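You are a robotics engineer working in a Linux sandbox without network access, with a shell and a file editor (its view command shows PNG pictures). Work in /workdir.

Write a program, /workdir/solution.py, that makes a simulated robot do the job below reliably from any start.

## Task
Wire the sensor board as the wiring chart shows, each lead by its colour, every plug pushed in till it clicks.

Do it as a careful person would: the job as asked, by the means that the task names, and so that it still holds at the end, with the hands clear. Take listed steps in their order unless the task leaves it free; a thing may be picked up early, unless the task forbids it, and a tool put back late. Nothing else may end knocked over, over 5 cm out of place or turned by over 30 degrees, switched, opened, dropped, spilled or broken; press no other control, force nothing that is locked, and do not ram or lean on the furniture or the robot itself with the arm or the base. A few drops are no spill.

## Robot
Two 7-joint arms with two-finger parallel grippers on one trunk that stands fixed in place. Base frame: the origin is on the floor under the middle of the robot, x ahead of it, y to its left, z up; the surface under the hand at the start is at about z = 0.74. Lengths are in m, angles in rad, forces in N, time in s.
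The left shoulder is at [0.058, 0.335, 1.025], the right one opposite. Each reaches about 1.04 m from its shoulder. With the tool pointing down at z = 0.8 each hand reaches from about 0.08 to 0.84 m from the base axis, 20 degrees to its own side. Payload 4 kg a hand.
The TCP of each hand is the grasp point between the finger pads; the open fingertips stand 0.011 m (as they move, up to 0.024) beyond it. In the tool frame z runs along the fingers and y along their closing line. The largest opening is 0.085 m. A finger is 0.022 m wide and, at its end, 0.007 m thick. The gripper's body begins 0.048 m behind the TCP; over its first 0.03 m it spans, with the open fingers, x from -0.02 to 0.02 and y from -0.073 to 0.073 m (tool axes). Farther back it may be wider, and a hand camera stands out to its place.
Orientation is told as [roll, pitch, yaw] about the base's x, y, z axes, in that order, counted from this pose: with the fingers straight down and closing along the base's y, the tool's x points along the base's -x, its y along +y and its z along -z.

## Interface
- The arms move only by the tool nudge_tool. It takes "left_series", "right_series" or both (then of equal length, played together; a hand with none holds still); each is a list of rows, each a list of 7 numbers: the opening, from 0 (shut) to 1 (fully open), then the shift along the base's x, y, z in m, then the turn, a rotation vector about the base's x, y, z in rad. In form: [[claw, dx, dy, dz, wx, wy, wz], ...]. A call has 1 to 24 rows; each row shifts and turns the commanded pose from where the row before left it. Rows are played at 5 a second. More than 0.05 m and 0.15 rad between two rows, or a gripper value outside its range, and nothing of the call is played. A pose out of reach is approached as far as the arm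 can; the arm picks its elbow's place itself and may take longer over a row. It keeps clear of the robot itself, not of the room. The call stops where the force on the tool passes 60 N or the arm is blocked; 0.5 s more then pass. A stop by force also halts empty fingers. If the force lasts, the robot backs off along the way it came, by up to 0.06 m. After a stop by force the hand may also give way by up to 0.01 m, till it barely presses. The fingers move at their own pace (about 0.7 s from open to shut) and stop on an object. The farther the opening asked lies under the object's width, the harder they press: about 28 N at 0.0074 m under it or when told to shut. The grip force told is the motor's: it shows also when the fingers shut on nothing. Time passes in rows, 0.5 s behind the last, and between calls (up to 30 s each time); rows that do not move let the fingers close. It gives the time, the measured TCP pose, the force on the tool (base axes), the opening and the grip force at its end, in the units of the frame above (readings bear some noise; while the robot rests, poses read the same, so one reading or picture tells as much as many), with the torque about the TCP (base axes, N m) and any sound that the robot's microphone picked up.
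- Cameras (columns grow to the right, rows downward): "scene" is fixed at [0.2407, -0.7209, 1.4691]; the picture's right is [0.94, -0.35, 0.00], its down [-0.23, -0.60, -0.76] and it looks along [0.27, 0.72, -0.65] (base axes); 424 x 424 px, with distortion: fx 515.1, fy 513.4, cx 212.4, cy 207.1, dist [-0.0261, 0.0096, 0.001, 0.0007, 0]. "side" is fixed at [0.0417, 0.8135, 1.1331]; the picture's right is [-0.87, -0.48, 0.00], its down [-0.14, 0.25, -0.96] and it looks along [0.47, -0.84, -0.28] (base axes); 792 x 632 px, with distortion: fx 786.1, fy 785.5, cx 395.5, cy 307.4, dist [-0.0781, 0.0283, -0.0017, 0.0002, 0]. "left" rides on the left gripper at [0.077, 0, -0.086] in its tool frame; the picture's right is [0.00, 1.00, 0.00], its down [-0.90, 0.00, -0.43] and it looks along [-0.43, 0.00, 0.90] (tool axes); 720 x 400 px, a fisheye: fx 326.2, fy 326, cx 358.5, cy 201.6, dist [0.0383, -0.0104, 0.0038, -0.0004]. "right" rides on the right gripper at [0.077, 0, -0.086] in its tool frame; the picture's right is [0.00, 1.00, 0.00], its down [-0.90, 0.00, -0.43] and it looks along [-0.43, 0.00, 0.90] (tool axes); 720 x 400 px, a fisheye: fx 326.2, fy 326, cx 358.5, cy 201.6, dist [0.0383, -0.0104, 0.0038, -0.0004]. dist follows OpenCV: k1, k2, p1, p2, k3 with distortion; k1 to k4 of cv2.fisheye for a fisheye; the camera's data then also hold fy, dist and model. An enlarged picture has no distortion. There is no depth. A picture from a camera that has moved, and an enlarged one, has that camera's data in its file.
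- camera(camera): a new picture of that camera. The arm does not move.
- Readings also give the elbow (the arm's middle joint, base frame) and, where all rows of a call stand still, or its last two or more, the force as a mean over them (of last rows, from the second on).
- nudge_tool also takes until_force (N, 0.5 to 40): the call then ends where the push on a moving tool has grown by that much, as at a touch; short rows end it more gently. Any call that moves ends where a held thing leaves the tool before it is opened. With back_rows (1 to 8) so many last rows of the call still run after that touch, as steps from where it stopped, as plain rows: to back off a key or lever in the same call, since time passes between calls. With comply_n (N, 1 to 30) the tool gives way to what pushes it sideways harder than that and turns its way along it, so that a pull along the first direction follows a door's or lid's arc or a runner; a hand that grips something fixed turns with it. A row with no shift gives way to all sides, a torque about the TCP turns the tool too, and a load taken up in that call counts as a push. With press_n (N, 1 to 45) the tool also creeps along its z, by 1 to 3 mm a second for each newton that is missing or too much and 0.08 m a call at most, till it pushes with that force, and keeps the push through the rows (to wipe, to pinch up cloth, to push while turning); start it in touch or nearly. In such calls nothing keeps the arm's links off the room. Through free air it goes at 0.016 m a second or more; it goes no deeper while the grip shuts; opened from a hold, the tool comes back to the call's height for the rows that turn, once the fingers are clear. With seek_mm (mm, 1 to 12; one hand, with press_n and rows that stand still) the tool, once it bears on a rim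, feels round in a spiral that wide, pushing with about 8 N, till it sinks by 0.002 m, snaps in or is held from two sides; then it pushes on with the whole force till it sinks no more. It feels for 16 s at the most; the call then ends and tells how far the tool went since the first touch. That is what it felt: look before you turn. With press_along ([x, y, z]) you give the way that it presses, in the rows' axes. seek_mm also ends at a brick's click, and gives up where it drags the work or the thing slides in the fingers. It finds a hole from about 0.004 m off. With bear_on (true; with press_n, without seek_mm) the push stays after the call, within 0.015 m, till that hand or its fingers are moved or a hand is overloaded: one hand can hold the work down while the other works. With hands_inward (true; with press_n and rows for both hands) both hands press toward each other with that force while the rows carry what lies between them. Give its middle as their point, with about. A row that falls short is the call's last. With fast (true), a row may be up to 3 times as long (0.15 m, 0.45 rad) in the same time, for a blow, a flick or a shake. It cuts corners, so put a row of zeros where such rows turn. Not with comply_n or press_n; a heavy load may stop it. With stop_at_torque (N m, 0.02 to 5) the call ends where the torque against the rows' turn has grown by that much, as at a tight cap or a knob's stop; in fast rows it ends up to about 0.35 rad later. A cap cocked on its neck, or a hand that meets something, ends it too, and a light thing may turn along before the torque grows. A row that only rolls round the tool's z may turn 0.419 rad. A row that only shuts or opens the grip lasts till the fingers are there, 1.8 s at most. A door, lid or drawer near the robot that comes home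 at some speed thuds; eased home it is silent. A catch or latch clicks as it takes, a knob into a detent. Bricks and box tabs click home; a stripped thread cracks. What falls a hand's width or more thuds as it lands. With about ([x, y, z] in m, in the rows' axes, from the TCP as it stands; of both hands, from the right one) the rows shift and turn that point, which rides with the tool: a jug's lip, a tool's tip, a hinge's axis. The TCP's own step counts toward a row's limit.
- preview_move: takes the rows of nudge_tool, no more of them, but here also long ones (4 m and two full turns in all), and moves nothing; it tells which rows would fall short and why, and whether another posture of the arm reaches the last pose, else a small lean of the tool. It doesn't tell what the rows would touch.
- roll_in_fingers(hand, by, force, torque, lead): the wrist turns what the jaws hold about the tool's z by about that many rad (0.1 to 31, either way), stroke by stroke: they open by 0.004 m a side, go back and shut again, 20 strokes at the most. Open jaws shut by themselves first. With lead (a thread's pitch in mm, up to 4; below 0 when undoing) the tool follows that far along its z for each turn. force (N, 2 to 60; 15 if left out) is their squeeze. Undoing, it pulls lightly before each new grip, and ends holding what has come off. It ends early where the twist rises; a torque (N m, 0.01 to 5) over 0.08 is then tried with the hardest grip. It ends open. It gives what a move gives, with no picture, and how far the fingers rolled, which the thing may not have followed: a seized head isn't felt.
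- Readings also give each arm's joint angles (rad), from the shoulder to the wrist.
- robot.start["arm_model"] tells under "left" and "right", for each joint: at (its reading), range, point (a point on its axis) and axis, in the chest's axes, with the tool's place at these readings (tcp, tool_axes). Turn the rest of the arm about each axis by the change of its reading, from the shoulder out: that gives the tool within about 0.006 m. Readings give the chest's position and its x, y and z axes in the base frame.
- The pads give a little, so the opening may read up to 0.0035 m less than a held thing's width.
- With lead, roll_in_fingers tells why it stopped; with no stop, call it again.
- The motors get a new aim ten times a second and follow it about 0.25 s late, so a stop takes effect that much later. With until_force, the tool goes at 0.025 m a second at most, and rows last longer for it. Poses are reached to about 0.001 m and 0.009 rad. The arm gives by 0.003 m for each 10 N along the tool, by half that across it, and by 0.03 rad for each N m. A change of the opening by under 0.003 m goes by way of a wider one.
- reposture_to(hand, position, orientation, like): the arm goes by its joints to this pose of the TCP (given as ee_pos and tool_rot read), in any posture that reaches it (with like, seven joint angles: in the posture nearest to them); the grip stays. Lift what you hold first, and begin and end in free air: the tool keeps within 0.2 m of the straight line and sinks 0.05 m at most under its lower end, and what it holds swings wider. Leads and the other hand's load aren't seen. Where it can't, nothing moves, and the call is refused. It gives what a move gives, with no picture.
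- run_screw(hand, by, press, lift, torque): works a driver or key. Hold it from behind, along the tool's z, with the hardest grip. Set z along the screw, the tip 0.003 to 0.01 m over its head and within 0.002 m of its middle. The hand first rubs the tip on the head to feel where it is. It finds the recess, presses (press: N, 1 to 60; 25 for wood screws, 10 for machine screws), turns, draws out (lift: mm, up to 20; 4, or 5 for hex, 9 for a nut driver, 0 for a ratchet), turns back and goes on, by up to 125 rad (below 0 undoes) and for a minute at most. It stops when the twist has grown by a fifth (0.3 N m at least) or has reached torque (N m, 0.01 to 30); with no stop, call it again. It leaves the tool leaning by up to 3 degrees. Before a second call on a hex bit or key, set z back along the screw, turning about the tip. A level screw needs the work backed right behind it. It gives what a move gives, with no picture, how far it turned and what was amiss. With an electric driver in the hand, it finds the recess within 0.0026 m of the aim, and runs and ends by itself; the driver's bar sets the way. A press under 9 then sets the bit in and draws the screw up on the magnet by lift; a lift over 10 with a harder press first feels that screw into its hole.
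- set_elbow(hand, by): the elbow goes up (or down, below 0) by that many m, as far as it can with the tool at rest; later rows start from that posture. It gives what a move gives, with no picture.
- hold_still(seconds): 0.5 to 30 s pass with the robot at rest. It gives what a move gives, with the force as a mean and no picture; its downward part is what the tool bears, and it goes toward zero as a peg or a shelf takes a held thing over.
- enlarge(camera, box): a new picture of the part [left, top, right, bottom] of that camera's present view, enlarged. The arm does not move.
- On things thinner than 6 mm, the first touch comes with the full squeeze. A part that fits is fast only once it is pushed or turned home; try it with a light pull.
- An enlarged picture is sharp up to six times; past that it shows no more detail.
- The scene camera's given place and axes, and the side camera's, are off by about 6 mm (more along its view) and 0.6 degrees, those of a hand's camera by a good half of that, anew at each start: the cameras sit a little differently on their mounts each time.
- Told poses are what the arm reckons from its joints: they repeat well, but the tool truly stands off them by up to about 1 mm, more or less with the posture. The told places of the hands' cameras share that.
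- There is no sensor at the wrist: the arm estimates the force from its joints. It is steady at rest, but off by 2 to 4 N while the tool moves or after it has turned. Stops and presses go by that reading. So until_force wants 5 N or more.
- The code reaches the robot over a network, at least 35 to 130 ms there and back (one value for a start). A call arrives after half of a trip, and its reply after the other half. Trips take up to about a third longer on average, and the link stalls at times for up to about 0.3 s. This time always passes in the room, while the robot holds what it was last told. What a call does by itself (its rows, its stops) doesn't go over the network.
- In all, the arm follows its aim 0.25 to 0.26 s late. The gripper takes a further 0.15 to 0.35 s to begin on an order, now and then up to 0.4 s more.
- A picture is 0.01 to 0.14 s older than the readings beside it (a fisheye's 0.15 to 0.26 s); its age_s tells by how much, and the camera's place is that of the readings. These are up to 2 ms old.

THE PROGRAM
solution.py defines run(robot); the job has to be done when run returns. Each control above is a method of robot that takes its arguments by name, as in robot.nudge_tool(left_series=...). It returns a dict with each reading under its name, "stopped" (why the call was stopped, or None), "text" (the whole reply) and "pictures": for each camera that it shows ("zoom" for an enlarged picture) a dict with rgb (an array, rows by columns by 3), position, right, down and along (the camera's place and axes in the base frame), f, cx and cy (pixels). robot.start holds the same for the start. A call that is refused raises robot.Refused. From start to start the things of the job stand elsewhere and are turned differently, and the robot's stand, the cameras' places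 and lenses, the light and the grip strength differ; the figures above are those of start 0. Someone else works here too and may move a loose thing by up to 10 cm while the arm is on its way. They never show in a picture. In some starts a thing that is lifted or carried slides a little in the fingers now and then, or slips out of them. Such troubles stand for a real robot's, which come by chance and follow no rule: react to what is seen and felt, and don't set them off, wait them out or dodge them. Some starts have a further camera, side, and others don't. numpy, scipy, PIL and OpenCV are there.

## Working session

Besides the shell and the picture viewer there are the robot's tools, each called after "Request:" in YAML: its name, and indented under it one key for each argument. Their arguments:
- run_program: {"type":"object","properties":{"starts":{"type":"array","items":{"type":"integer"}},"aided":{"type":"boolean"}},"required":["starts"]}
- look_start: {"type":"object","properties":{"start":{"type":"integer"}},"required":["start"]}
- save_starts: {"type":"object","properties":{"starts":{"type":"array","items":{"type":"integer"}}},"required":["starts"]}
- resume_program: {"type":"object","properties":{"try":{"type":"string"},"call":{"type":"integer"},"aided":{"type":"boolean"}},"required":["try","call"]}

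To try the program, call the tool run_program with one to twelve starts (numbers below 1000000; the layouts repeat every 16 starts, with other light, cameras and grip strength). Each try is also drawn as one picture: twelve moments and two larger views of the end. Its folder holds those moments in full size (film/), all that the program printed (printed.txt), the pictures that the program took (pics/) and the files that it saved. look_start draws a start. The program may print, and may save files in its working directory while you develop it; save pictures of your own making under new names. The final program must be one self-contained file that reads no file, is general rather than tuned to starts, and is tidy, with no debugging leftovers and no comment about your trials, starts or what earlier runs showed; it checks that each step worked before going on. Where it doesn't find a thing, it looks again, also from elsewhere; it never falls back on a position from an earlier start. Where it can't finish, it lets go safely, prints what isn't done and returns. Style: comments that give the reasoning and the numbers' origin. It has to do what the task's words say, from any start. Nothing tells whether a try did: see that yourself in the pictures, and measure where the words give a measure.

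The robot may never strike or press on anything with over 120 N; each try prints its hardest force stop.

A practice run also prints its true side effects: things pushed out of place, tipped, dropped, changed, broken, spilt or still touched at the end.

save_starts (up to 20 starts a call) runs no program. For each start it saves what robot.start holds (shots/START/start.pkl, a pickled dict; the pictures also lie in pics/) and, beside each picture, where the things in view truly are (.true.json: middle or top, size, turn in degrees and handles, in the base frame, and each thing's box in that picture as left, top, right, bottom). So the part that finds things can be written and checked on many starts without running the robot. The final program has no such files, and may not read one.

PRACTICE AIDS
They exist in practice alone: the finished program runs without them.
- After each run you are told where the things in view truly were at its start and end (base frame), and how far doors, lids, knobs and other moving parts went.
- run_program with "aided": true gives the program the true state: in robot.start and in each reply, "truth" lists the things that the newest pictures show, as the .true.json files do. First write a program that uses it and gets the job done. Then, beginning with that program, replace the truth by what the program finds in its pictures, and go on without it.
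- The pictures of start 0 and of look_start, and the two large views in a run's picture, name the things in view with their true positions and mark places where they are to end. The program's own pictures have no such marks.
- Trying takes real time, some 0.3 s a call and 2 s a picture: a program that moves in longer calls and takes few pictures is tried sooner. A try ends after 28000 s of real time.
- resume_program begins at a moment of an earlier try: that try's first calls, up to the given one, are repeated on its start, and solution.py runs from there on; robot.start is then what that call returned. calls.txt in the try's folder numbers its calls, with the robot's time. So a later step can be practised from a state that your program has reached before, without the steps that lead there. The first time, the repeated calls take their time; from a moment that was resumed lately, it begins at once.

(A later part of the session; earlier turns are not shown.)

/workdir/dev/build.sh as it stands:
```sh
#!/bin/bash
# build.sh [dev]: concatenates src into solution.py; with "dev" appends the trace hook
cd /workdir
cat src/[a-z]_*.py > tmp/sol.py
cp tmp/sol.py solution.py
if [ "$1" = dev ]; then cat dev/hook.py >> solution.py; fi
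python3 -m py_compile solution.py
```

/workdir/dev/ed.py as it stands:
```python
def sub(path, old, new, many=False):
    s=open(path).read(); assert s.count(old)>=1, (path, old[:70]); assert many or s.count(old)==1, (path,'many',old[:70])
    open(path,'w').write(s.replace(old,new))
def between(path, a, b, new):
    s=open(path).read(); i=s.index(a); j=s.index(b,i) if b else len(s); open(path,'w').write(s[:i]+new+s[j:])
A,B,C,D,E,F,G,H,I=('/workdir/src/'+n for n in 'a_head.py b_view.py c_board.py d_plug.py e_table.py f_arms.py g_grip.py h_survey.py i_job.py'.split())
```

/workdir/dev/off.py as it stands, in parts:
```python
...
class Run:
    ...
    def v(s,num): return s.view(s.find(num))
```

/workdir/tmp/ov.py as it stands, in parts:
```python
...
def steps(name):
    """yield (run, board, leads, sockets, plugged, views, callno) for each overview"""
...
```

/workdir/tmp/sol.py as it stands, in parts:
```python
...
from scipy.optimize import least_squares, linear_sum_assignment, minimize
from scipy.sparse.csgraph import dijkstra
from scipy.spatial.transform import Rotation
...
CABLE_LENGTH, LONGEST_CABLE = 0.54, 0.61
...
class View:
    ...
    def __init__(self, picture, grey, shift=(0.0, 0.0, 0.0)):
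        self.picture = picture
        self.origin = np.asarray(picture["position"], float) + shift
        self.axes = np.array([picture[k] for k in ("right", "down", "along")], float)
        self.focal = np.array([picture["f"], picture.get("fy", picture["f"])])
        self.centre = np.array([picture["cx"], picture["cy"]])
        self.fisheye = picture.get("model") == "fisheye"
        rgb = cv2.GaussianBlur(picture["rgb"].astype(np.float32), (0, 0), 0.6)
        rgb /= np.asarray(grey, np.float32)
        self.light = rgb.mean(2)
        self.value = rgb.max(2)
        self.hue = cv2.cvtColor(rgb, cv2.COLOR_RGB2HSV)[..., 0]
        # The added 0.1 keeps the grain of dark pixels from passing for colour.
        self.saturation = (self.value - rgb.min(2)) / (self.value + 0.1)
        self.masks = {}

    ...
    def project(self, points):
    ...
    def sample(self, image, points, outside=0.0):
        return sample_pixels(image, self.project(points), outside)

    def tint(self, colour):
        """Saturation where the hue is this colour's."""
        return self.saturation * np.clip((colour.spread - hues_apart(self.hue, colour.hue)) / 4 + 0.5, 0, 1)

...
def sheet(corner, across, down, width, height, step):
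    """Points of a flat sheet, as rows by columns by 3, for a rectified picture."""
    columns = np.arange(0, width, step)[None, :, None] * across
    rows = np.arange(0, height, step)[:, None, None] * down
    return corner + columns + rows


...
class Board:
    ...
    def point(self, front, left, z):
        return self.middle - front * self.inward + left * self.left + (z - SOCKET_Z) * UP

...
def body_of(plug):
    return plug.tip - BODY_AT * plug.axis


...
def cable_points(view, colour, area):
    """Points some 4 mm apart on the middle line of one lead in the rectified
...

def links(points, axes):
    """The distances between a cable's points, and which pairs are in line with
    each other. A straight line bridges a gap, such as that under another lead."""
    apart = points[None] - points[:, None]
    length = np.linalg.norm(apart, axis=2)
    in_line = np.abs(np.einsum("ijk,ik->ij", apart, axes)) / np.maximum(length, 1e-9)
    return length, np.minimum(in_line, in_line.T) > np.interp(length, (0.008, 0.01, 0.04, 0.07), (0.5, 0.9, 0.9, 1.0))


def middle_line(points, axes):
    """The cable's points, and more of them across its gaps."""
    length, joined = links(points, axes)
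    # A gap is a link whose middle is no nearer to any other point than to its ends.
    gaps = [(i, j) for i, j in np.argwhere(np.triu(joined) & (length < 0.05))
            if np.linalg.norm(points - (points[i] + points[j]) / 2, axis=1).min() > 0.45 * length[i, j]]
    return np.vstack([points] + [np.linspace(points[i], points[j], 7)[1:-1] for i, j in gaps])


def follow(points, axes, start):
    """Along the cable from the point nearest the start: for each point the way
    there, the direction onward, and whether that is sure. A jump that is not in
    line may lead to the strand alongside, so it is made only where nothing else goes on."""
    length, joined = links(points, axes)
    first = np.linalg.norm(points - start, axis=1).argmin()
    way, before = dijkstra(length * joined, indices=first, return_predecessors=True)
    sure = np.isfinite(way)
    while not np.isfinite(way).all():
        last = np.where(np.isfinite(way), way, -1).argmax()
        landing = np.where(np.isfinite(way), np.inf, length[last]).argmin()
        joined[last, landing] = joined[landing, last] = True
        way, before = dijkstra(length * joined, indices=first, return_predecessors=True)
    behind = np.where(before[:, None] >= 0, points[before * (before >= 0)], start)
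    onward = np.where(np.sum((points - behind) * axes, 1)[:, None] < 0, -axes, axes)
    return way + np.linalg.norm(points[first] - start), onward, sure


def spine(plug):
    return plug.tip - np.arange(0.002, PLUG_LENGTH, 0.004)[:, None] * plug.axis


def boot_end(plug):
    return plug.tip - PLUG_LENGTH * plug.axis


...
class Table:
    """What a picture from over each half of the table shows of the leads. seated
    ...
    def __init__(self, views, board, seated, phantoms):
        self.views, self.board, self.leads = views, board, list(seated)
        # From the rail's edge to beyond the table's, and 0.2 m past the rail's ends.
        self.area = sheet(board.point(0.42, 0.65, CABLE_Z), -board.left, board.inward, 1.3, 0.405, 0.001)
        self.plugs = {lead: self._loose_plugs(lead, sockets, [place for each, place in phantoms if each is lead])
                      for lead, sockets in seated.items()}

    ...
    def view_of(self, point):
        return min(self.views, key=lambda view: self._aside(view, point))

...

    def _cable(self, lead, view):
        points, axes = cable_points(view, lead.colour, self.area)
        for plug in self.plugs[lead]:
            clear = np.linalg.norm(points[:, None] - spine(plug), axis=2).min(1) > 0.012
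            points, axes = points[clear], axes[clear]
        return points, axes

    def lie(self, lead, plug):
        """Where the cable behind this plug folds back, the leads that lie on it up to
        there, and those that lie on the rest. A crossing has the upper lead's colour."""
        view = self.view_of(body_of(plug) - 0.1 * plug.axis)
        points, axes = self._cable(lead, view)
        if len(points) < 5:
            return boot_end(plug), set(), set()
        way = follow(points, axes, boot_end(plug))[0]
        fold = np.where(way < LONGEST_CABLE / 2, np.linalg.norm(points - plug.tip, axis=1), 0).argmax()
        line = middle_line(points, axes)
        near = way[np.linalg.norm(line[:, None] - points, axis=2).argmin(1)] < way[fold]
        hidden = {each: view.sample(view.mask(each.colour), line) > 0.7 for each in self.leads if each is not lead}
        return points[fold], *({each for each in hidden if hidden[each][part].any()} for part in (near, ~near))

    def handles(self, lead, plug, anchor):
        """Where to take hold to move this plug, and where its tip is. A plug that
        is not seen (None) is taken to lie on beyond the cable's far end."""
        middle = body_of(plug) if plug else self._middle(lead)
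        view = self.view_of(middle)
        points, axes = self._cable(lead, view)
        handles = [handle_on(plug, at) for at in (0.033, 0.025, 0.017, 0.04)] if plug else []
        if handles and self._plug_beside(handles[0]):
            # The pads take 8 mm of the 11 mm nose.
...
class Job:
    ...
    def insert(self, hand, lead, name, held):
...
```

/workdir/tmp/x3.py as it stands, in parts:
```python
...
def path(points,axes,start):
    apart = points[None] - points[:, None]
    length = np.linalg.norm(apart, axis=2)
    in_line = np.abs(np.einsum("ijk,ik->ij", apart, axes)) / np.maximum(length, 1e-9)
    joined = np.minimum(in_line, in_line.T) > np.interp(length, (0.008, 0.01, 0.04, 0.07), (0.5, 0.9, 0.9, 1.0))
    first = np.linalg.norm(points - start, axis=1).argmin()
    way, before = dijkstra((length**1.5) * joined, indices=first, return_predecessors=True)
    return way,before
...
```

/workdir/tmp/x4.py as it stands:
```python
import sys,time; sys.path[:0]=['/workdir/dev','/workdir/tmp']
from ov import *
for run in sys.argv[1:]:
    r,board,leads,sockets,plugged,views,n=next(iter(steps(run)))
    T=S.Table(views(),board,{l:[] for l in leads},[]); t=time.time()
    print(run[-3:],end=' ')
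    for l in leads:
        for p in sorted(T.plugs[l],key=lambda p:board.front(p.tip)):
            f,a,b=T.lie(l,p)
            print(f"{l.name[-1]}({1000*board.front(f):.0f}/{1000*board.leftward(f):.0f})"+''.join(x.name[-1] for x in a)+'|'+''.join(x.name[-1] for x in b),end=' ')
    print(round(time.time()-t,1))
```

View /workdir/tmp/m.png

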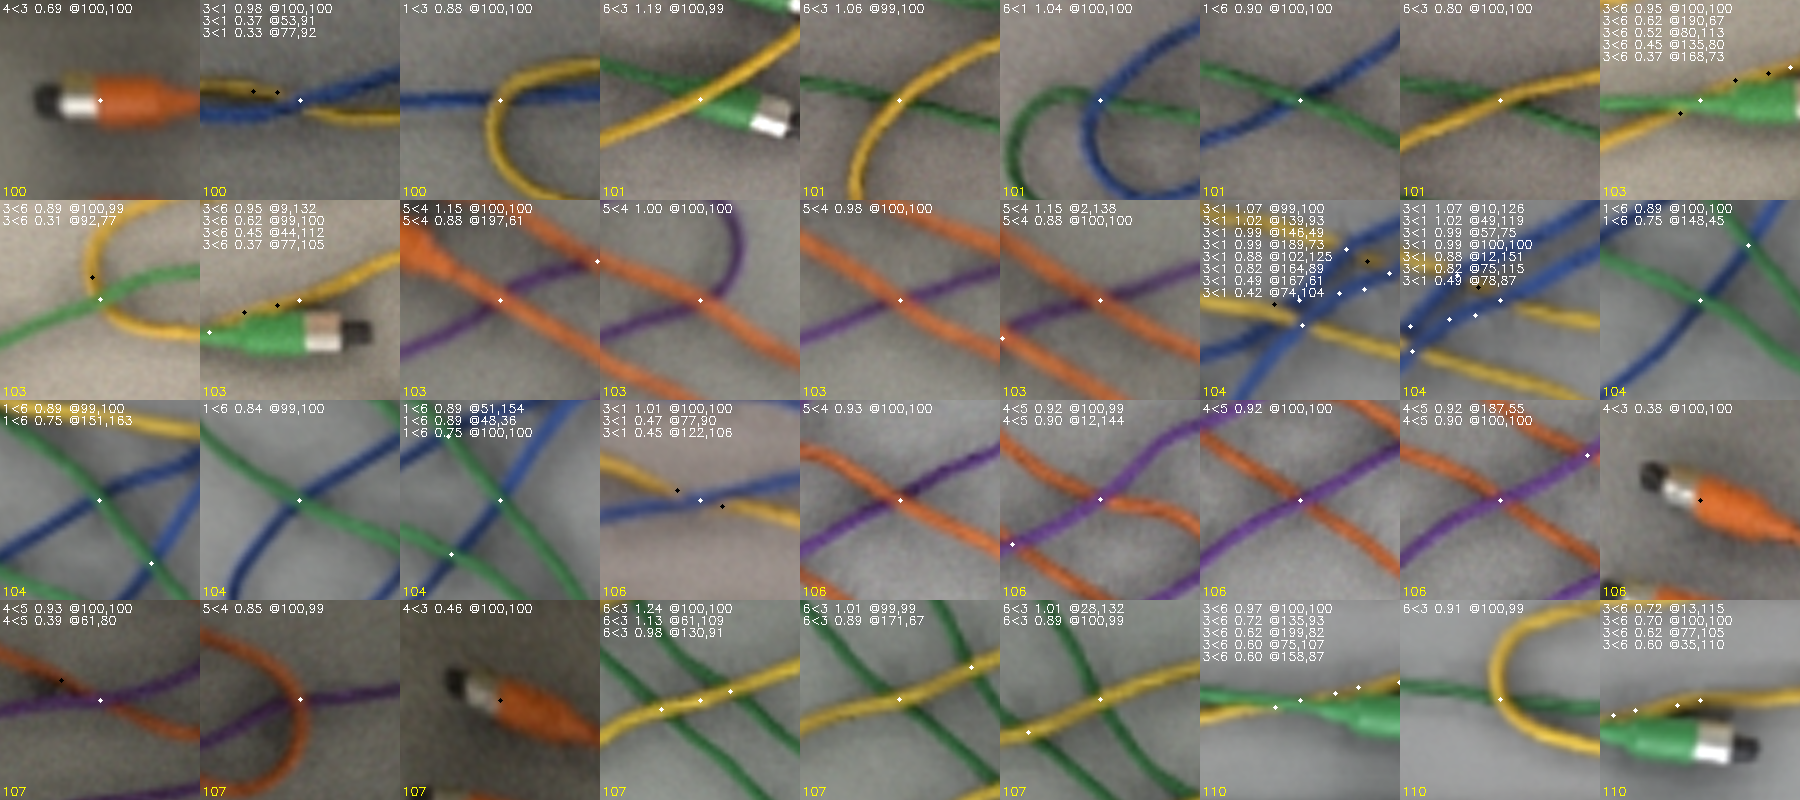

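```bash
cd /workdir && cat > tmp/e2.py <<'EOF'
import sys; sys.path.insert(0,'/workdir/dev')
from ed import *
between(E,'def middle_line','def follow','''def middle_line(points, axes):
    """The cable's middle line with a point to the mm, also across its gaps."""
    length, joined = links(points, axes)
    return np.vstack([points] + [np.linspace(points[i], points[j], int(1000 * length[i, j]) + 2)
                                 for i, j in zip(*minimum_spanning_tree(length * joined).nonzero())])


''')
sub(A,'import dijkstra','import dijkstra, minimum_spanning_tree')
sub(B,'''        rgb /= np.asarray(grey, np.float32)
''','''        self.rgb = rgb = rgb / np.asarray(grey, np.float32)
''')
sub(B,'''    def tint(self, colour):''','''    def colours(self, points):
        return np.stack([self.sample(self.rgb[..., channel], points) for channel in range(3)], -1)

    def tint(self, colour):''')
between(E,'    def lie(self','    def handles','''    def _covered(self, view, lead, line, other):
        """Which points of the lead's middle line have the other lead on them. There the
        colour is all the other's; beside it, blur takes it 0.6 of the way at most."""
        ours, theirs = (self._cable(each, view)[0] for each in (lead, other))
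        if len(theirs) < 5:
            return np.zeros(len(line), bool)
        own, step = (np.median(view.colours(points), 0) for points in (ours, theirs))
        step -= own
        return ((view.colours(line) - own) @ step > 0.7 * step @ step) & (np.linalg.norm(line[:, None] - theirs, axis=2).min(1) < 0.008)

    def lie(self, lead, plug):
        """Where the cable behind this plug folds back, the leads that lie on it up to
        there, and those that lie on the rest."""
        view = self.view_of(body_of(plug) - 0.1 * plug.axis)
        points, axes = self._cable(lead, view)
        if len(points) < 5:
            return boot_end(plug), set(), set()
        way = follow(points, axes, boot_end(plug))[0]
        fold = np.where(way < LONGEST_CABLE / 2, np.linalg.norm(points - plug.tip, axis=1), 0).argmax()
        line = middle_line(points, axes)
        near = way[np.linalg.norm(line[:, None] - points, axis=2).argmin(1)] < way[fold]
        covered = {each: self._covered(view, lead, line, each) for each in self.leads if each is not lead}
        return points[fold], *({each for each in covered if covered[each][part].any()} for part in (near, ~near))

''')
between(E,'    def _cable(self','    def _covered','''    def _cable(self, lead, view):
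        """As cable_points, without those on the lead's loose plugs."""
        if (lead, view) not in self.cables:
            points, axes = cable_points(view, lead.colour, self.area)
            for plug in self.plugs[lead]:
                clear = np.linalg.norm(points[:, None] - spine(plug), axis=2).min(1) > 0.012
                points, axes = points[clear], axes[clear]
            self.cables[lead, view] = points, axes
        return self.cables[lead, view]

''')
sub(E,'''        self.views, self.board, self.leads = views, board, list(seated)
''','''        self.views, self.board, self.leads, self.cables = views, board, list(seated), {}
''')
EOF
python tmp/e2.py && dev/build.sh dev && python tmp/x4.py 020_start10{0,1,3,4,6,7} 020_start110
```

```text
100 1(84/457)|3 1(84/457)3| 3(124/340)1|4 3(116/338)|41 4(84/-388)| 4(72/-388)| 5(180/-426)| 5(172/-424)| 6(220/414)| 6(212/412)| 1.0
101 1(192/381)|6 1(188/383)6| 3(292/289)| 3(286/291)| 4(52/-422)| 4(52/-422)| 5(336/-426)| 5(336/-426)| 6(184/410)31|3 1.1
103 1(83/363)| 1(76/363)| 3(275/367)|6 3(275/367)6| 4(244/-438)| 4(244/-438)| 5(124/-310)4|4 5(124/-310)4|4 6(372/482)| 6(372/482)| 1.2
104 1(224/379)6| 1(224/379)6| 3(88/396)1| 3(84/395)1| 4(44/-396)| 4(44/-396)| 5(375/-390)| 5(375/-390)| 6(100/419)| 6(100/419)| 1.2
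106 1(108/337)| 1(124/343)| 3(132/360)1| 3(128/359)|1 4(241/-346)5|5 4(236/-348)5|5 5(132/-366)|4 5(124/-362)4| 6(348/444)| 6(348/444)| 1.2
107 1(46/376)| 1(16/398)| 3(256/440)|4 3(256/440)|4 4(209/-330)|5 4(204/-332)5| 5(200/-421)4| 5(200/-421)|4 6(84/364)3| 6(84/364)3| 1.2
110 1(72/393)| 1(64/393)| 3(232/298)|6 3(232/298)6| 4(44/-459)| 4(28/-467)| 5(388/-362)| 5(382/-366)| 6(256/424)3| 6(248/424)|3 1.2
```

```bash
cd /workdir && python - <<'EOF'
import sys; sys.path.insert(0,'/workdir/dev')
from ed import *
sub(E,'''        near = way[np.linalg.norm(line[:, None] - points, axis=2).argmin(1)] < way[fold]
''','''        along = way[np.linalg.norm(line[:, None] - points, axis=2).argmin(1)]
''')
sub(E,'''        return points[fold], *({each for each in covered if covered[each][part].any()} for part in (near, ~near))
''','''        parts = along < way[fold], (along >= way[fold]) & (along < LONGEST_CABLE)
        return points[fold], *({each for each in covered if covered[each][part].any()} for part in parts)
''')
EOF
dev/build.sh dev && python tmp/x4.py 020_start10{0,1,2,3,4,5,6,7,8,9} 020_start11{0,1} 019_start{15,37,46,51}; cat tmp/x1.py
```

```text
100 1(84/457)|3 1(84/457)3| 3(124/340)1| 3(116/338)|1 4(84/-388)| 4(72/-388)| 5(180/-426)| 5(172/-424)| 6(220/414)| 6(212/412)| 0.9
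101 1(192/381)|6 1(188/383)6| 3(292/289)| 3(286/291)| 4(52/-422)| 4(52/-422)| 5(336/-426)| 5(336/-426)| 6(184/410)13|3 0.8
102 1(64/426)| 1(60/426)| 3(260/324)| 3(252/326)| 4(88/-300)| 4(36/-354)| 5(140/-354)| 5(140/-354)| 6(384/403)| 6(384/403)| 1.1
103 1(83/363)| 1(76/363)| 3(275/367)|6 3(275/367)6| 4(244/-438)| 4(244/-438)| 5(124/-310)4|4 5(124/-310)4|4 6(372/482)| 6(372/482)| 1.1
104 1(224/379)6| 1(224/379)6| 3(88/396)1| 3(84/395)1| 4(44/-396)| 4(44/-396)| 5(375/-390)| 5(375/-390)| 6(100/419)| 6(100/419)| 1.0
105 1(82/309)| 1(28/370)| 3(52/349)1|1 3(52/349)1|1 4(214/-470)| 4(214/-470)| 5(299/-298)| 5(299/-298)| 6(281/419)| 6(276/419)| 1.0
106 1(108/337)| 1(124/343)| 3(132/360)1| 3(128/359)|1 4(241/-346)5|5 4(236/-348)5|5 5(132/-366)|4 5(124/-362)4| 6(348/444)| 6(348/444)| 1.1
107 1(46/376)| 1(16/398)| 3(256/440)| 3(256/440)| 4(209/-330)|5 4(204/-332)5| 5(200/-421)4| 5(200/-421)|4 6(84/364)3| 6(84/364)3| 1.0
108 1(92/331)| 1(92/331)| 3(208/479)| 3(204/480)| 4(44/-384)| 4(28/-396)| 5(311/-346)| 5(311/-346)| 6(347/483)| 6(347/483)| 1.1
109 1(77/272)| 1(36/314)| 3(56/294)1|1 3(56/294)1|1 4(144/-412)| 4(140/-412)| 5(232/-502)| 5(220/-502)| 6(164/379)| 6(156/375)| 1.0
110 1(72/393)| 1(64/393)| 3(232/298)|6 3(232/298)6| 4(44/-459)| 4(28/-467)| 5(388/-362)| 5(382/-366)| 6(256/424)3| 6(248/424)|3 1.1
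111 1(16/286)| 1(16/286)| 3(120/355)| 3(120/355)| 4(52/-326)| 4(44/-326)| 5(256/-379)| 5(248/-379)| 6(304/423)| 6(292/423)| 1.1
t15 1(16/287)| 1(16/287)| 3(120/354)| 3(120/354)| 4(52/-323)| 4(44/-323)| 5(256/-377)| 5(248/-377)| 6(304/422)| 6(296/422)| 1.0
t37 1(194/383)|6 1(186/387)6| 3(292/291)| 3(292/291)| 4(52/-423)| 4(52/-423)| 5(338/-426)| 5(338/-426)| 6(184/414)13|3 1.1
t46 1(76/392)| 1(64/392)| 3(230/299)|6 3(230/299)6| 4(50/-450)| 4(24/-465)| 5(387/-362)| 5(387/-362)| 6(256/424)3| 6(252/424)|3 1.0
t51 1(260/391)| 1(260/391)| 3(266/307)| 3(266/307)| 4(220/-342)5| 4(220/-342)|5 5(252/-456)4| 5(244/-456)|4 6(116/440)13|13 1.1
import sys; sys.path[:0]=['/workdir/dev','/workdir/tmp']
from ov import *
ims=[]
for run in sys.argv[1:]:
    r,board,leads,sockets,plugged,views,n=next(iter(steps(run)))
    vs=sorted(views(),key=lambda v:-board.leftward(v.origin))
    area=S.sheet(board.point(-.0,.5,.742),-board.left,-board.inward,1.0,.37,.001)
    half=area.shape[1]//2; parts=[]
    for v,a in zip(vs,(area[:,:half],area[:,half:])):
        p=v.project(a).astype(np.float32); im=cv2.remap(v.picture['rgb'],p[...,0],p[...,1],cv2.INTER_CUBIC); parts.append(np.clip(im*(150/np.mean(r.grey['left' if v is vs[0] else 'right'])),0,255).astype(np.uint8))
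    im=np.ascontiguousarray(np.hstack(parts)); cv2.putText(im,run,(2,360),0,.5,(255,255,0),1); ims.append(im)
c=2
while len(ims)%c: ims.append(0*ims[0])
cv2.imwrite('/workdir/tmp/m.png',np.vstack([np.hstack(ims[i:i+c]) for i in range(0,len(ims),c)])[...,::-1])
```

```bash
cd /workdir && python tmp/x1.py 020_start10{4,5,6,7} 019_start51 020_start101
```

```text
(no output)
```

View /workdir/tmp/m.png

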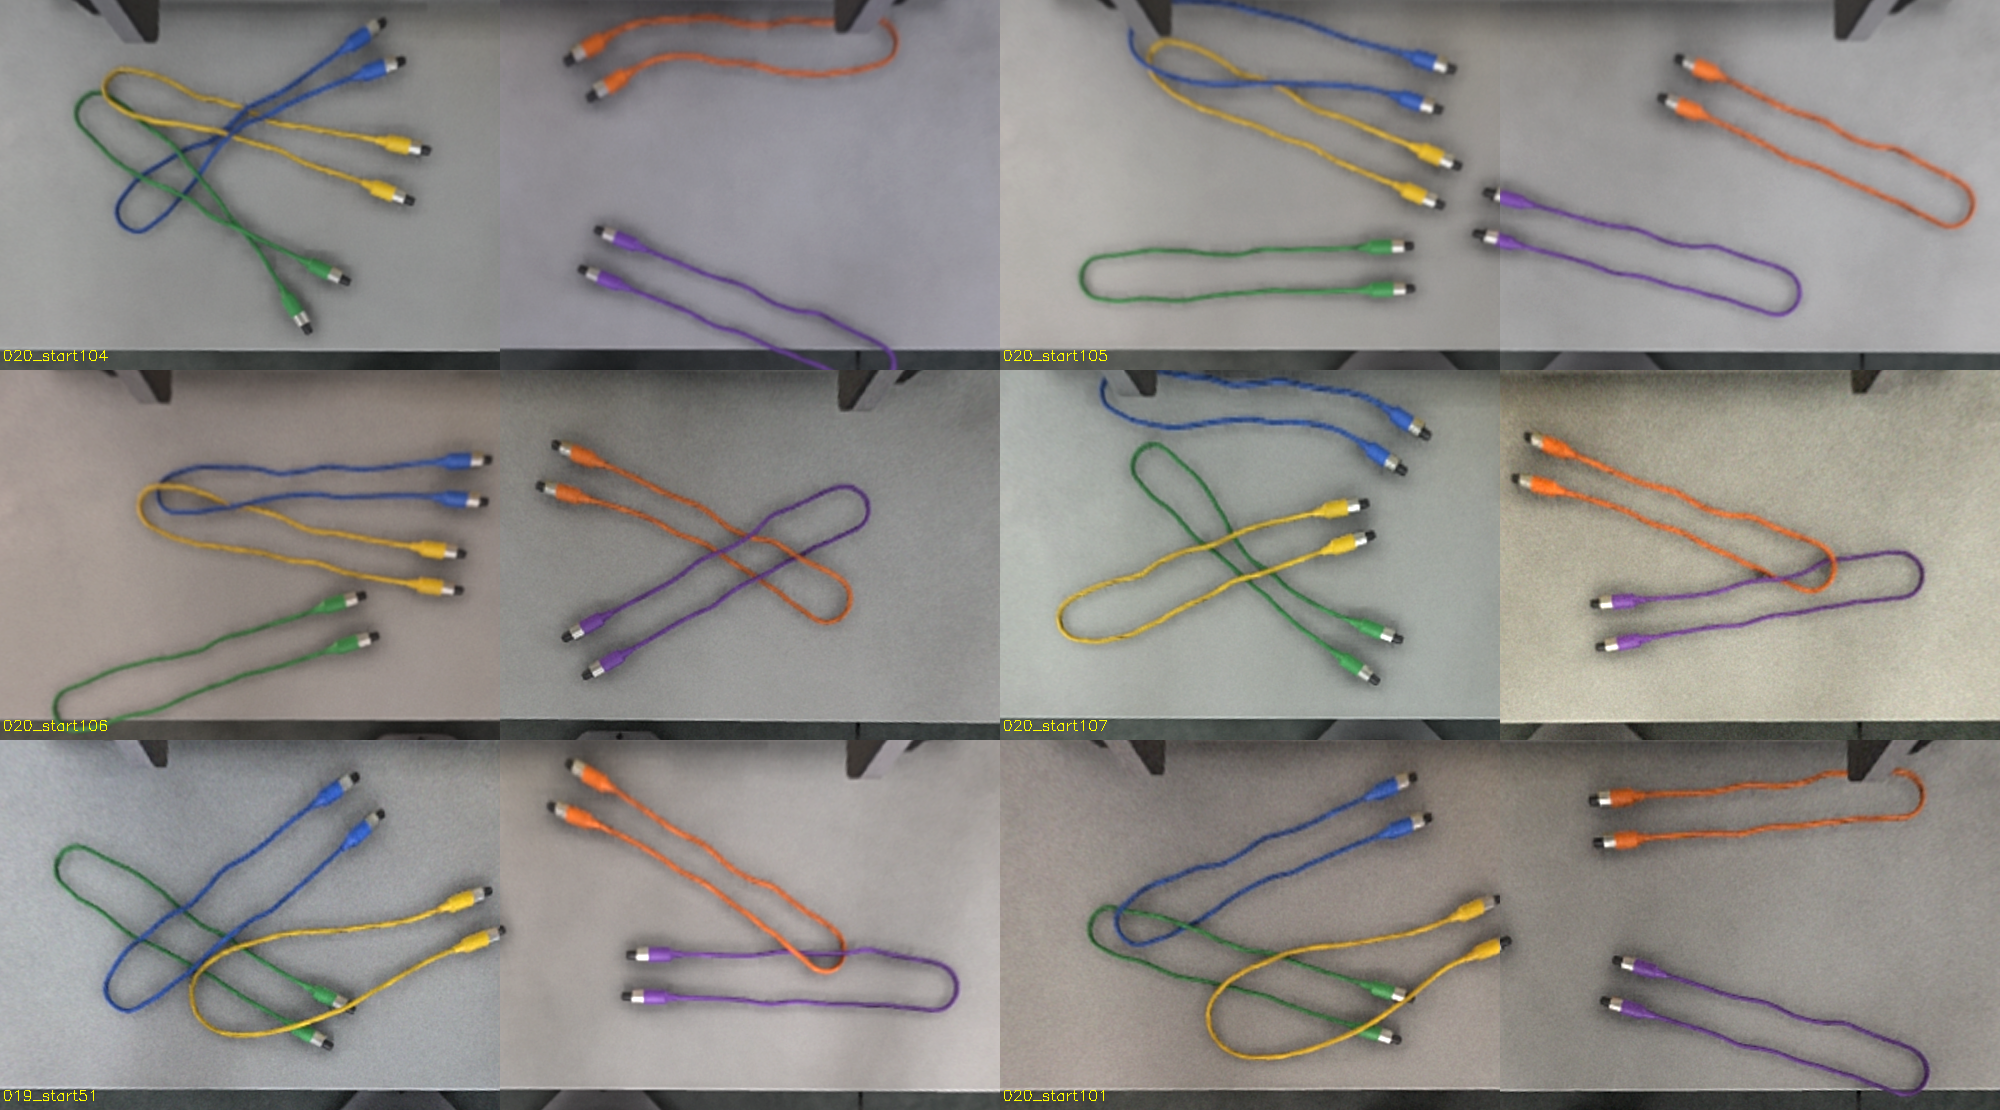

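```bash
cd /workdir && python - <<'EOF'
import sys; sys.path.insert(0,'/workdir/dev')
from ed import *
between(E,'def middle_line','def follow','''def middle_line(points, axes):
    """The cable's middle line with a point to the mm, also across its gaps. A gap in
    a bend is not in line; it is bridged if it is narrower than a fold, 30 mm."""
    length, joined = links(points, axes)
    tree = minimum_spanning_tree(np.where(joined, length, (length + 1) * (length < 0.028)))
    return np.vstack([points] + [np.linspace(points[i], points[j], int(1000 * length[i, j]) + 2) for i, j in zip(*tree.nonzero())])


''')
EOF
dev/build.sh dev && python tmp/x4.py 020_start10{0,1,2,3,4,5,6,7,8,9} 020_start11{0,1} 019_start{15,37,46,51}
```

```text
100 1(84/457)|3 1(84/457)3| 3(124/340)1| 3(116/338)|1 4(84/-388)| 4(72/-388)| 5(180/-426)| 5(172/-424)| 6(220/414)| 6(212/412)| 1.2
101 1(192/381)|6 1(188/383)6| 3(292/289)| 3(286/291)| 4(52/-422)| 4(52/-422)| 5(336/-426)| 5(336/-426)| 6(184/410)31|3 1.2
102 1(64/426)| 1(60/426)| 3(260/324)| 3(252/326)| 4(88/-300)| 4(36/-354)| 5(140/-354)| 5(140/-354)| 6(384/403)| 6(384/403)| 1.0
103 1(83/363)| 1(76/363)| 3(275/367)|6 3(275/367)6| 4(244/-438)| 4(244/-438)| 5(124/-310)4|4 5(124/-310)4|4 6(372/482)| 6(372/482)| 1.2
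104 1(224/379)6| 1(224/379)6| 3(88/396)1| 3(84/395)1| 4(44/-396)| 4(44/-396)| 5(375/-390)| 5(375/-390)| 6(100/419)| 6(100/419)| 1.1
105 1(82/309)| 1(28/370)| 3(52/349)1|1 3(52/349)1|1 4(214/-470)| 4(214/-470)| 5(299/-298)| 5(299/-298)| 6(281/419)| 6(276/419)| 1.1
106 1(108/337)| 1(124/343)| 3(132/360)1| 3(128/359)|1 4(241/-346)5|5 4(236/-348)5|5 5(132/-366)|4 5(124/-362)4| 6(348/444)| 6(348/444)| 1.1
107 1(46/376)| 1(16/398)| 3(256/440)| 3(256/440)| 4(209/-330)|5 4(204/-332)5| 5(200/-421)4| 5(200/-421)|4 6(84/364)3| 6(84/364)3| 1.1
108 1(92/331)| 1(92/331)| 3(208/479)| 3(204/480)| 4(44/-384)| 4(28/-396)| 5(311/-346)| 5(311/-346)| 6(347/483)| 6(347/483)| 1.1
109 1(77/272)| 1(36/314)| 3(56/294)1|1 3(56/294)1|1 4(144/-412)| 4(140/-412)| 5(232/-502)| 5(220/-502)| 6(164/379)| 6(156/375)| 1.3
110 1(72/393)| 1(64/393)| 3(232/298)|6 3(232/298)6| 4(44/-459)| 4(28/-467)| 5(388/-362)| 5(382/-366)| 6(256/424)3| 6(248/424)|3 1.1
111 1(16/286)| 1(16/286)| 3(120/355)| 3(120/355)| 4(52/-326)| 4(44/-326)| 5(256/-379)| 5(248/-379)| 6(304/423)| 6(292/423)| 1.0
t15 1(16/287)| 1(16/287)| 3(120/354)| 3(120/354)| 4(52/-323)| 4(44/-323)| 5(256/-377)| 5(248/-377)| 6(304/422)| 6(296/422)| 1.2
t37 1(194/383)|6 1(186/387)6| 3(292/291)| 3(292/291)| 4(52/-423)| 4(52/-423)| 5(338/-426)| 5(338/-426)| 6(184/414)13|3 1.3
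t46 1(76/392)| 1(64/392)| 3(230/299)|6 3(230/299)6| 4(50/-450)| 4(24/-465)| 5(387/-362)| 5(387/-362)| 6(256/424)3| 6(252/424)|3 1.2
t51 1(260/391)| 1(260/391)| 3(266/307)| 3(266/307)| 4(220/-342)5| 4(220/-342)|5 5(252/-456)4| 5(244/-456)|4 6(116/440)13|13 1.2
```

```bash
cd /workdir && cat > tmp/x5.py <<'EOF'
import sys; sys.path[:0]=['/workdir/dev','/workdir/tmp']
from ov import *
ims=[]
for spec in sys.argv[1:]:
    run,ln,f,l=spec.split(':')
    r,board,leads,sockets,plugged,views,n=next(iter(steps(run)))
    T=S.Table(views(),board,{l:[] for l in leads},[])
    lead=[x for x in leads if x.name[-1]==ln][0]
    s=board.point(float(f)/1000,float(l)/1000,.742); v=T.view_of(s)
    a=S.sheet(s+[.05,.05,0],[0,-1,0],[-1,0,0],.1,.1,.0002); p=v.project(a).astype(np.float32)
    im=cv2.remap(v.picture['rgb'],p[...,0],p[...,1],cv2.INTER_CUBIC)[:500,:500].copy(); raw=im.copy()
    pts,ax=T._cable(lead,v); line=S.middle_line(pts,ax)
    cov=np.any([T._covered(v,lead,line,o) for o in leads if o is not lead],0)
    for q,c in zip(line,cov):
        u=int((s[1]+.05-q[1])/.0002),int((s[0]+.05-q[0])/.0002)
        cv2.circle(im,u,2 if c else 1,(255,0,0) if c else (255,255,255),-1)
    ims+= [raw,im]
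cv2.imwrite('/workdir/tmp/m.png',np.hstack(ims)[...,::-1])
EOF
python tmp/x5.py 020_start104:6:100:390 020_start106:1:125:320
```

```text
(no output)
```

View /workdir/tmp/m.png

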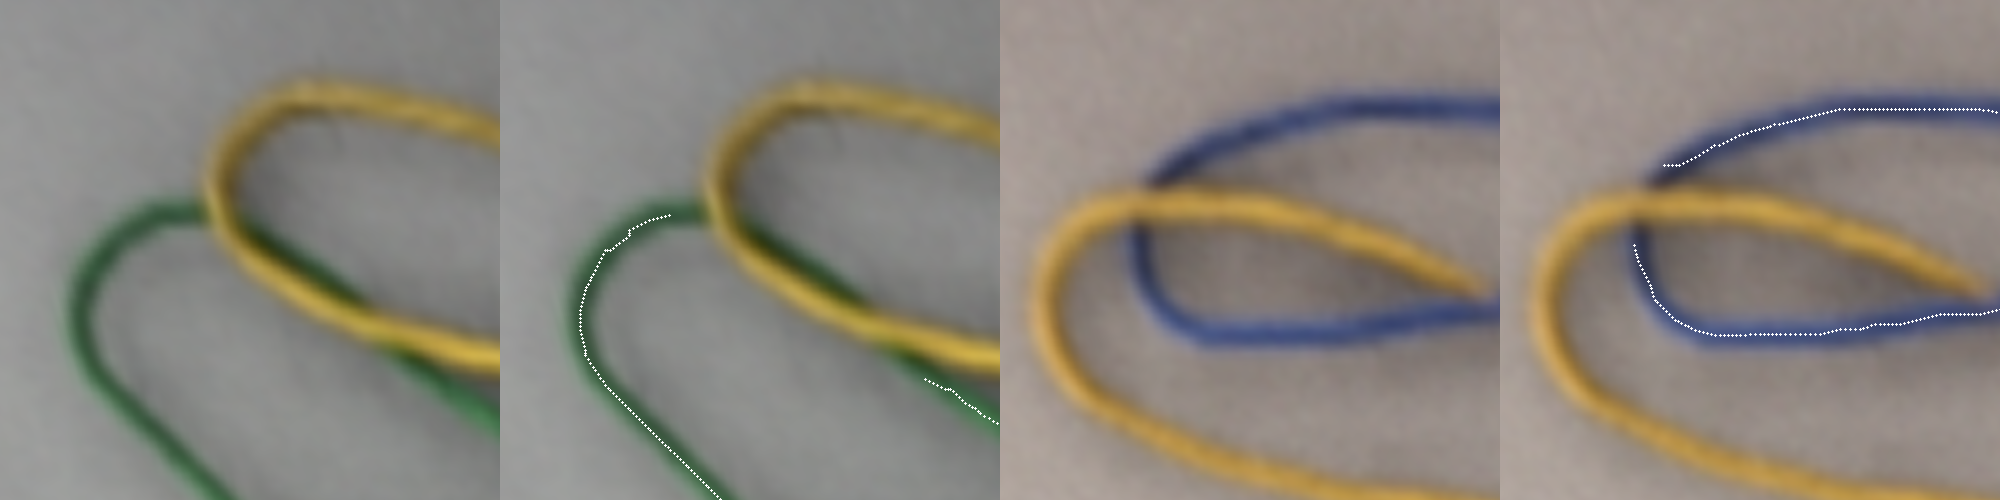

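```bash
cd /workdir && python - <<'EOF'
import sys; sys.path.insert(0,'/workdir/dev')
from ed import *
between(E,'def links','def follow','''def middle_line(points, axes):
    """The cable's middle line with a point to the mm. Where the cable is lost
    from sight, as it is some 8 mm before a lead on top, the line goes on straight."""
    starts, onward = np.vstack([points, points]), np.vstack([axes, -axes])
    lost = np.linalg.norm((starts + 0.007 * onward)[:, None] - points, axis=2).min(1) > 0.005
    return np.vstack([starts[lost | (far < 0.005)] + far * onward[lost | (far < 0.005)] for far in np.arange(0, 0.015, 0.001)])


''')
sub(E,'''    length, joined = links(points, axes)
''','''    apart = points[None] - points[:, None]
    length = np.linalg.norm(apart, axis=2)
    in_line = np.abs(np.einsum("ijk,ik->ij", apart, axes)) / np.maximum(length, 1e-9)
    # A straight line bridges a gap, such as that under another lead.
    joined = np.minimum(in_line, in_line.T) > np.interp(length, (0.008, 0.01, 0.04, 0.07), (0.5, 0.9, 0.9, 1.0))
''')
sub(A,'import dijkstra, minimum_spanning_tree','import dijkstra')
EOF
dev/build.sh dev && python tmp/x4.py 020_start10{0,1,2,3,4,5,6,7,8,9} 020_start11{0,1} 019_start{15,37,46,51}
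```

```text
100 1(84/457)|3 1(84/457)3| 3(124/340)1| 3(116/338)|1 4(84/-388)| 4(72/-388)| 5(180/-426)| 5(172/-424)| 6(220/414)| 6(212/412)| 1.3
101 1(192/381)|6 1(188/383)6| 3(292/289)| 3(286/291)| 4(52/-422)| 4(52/-422)| 5(336/-426)| 5(336/-426)| 6(184/410)13|3 1.4
102 1(64/426)| 1(60/426)| 3(260/324)| 3(252/326)| 4(88/-300)| 4(36/-354)| 5(140/-354)| 5(140/-354)| 6(384/403)| 6(384/403)| 1.3
103 1(83/363)| 1(76/363)| 3(275/367)|6 3(275/367)6| 4(244/-438)| 4(244/-438)| 5(124/-310)4|4 5(124/-310)4|4 6(372/482)| 6(372/482)| 1.4
104 1(224/379)36| 1(224/379)36| 3(88/396)1| 3(84/395)1| 4(44/-396)| 4(44/-396)| 5(375/-390)| 5(375/-390)| 6(100/419)|3 6(100/419)|3 1.4
105 1(82/309)| 1(28/370)| 3(52/349)1|1 3(52/349)1|1 4(214/-470)| 4(214/-470)| 5(299/-298)| 5(299/-298)| 6(281/419)| 6(276/419)| 1.3
106 1(108/337)|3 1(124/343)3|3 3(132/360)1| 3(128/359)|1 4(241/-346)5|5 4(236/-348)5|5 5(132/-366)|4 5(124/-362)4| 6(348/444)| 6(348/444)| 1.4
107 1(46/376)| 1(16/398)| 3(256/440)| 3(256/440)| 4(209/-330)|5 4(204/-332)5| 5(200/-421)4| 5(200/-421)|4 6(84/364)3| 6(84/364)3| 1.3
108 1(92/331)| 1(92/331)| 3(208/479)| 3(204/480)| 4(44/-384)| 4(28/-396)| 5(311/-346)| 5(311/-346)| 6(347/483)| 6(347/483)| 1.4
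109 1(77/272)| 1(36/314)| 3(56/294)1|1 3(56/294)1|1 4(144/-412)| 4(140/-412)| 5(232/-502)| 5(220/-502)| 6(164/379)| 6(156/375)| 1.4
110 1(72/393)| 1(64/393)| 3(232/298)|6 3(232/298)6| 4(44/-459)| 4(28/-467)| 5(388/-362)| 5(382/-366)| 6(256/424)3| 6(248/424)|3 1.4
111 1(16/286)| 1(16/286)| 3(120/355)| 3(120/355)| 4(52/-326)| 4(44/-326)| 5(256/-379)| 5(248/-379)| 6(304/423)| 6(292/423)| 1.2
t15 1(16/287)| 1(16/287)| 3(120/354)| 3(120/354)| 4(52/-323)| 4(44/-323)| 5(256/-377)| 5(248/-377)| 6(304/422)| 6(296/422)| 1.3
t37 1(194/383)|6 1(186/387)6| 3(292/291)| 3(292/291)| 4(52/-423)| 4(52/-423)| 5(338/-426)| 5(338/-426)| 6(184/414)13|3 1.4
t46 1(76/392)| 1(64/392)| 3(230/299)|6 3(230/299)6| 4(50/-450)| 4(24/-465)| 5(387/-362)| 5(387/-362)| 6(256/424)3| 6(252/424)|3 1.3
t51 1(260/391)| 1(260/391)| 3(266/307)| 3(266/307)| 4(220/-342)5| 4(220/-342)|5 5(252/-456)4| 5(244/-456)|4 6(116/440)13|13 1.5
```

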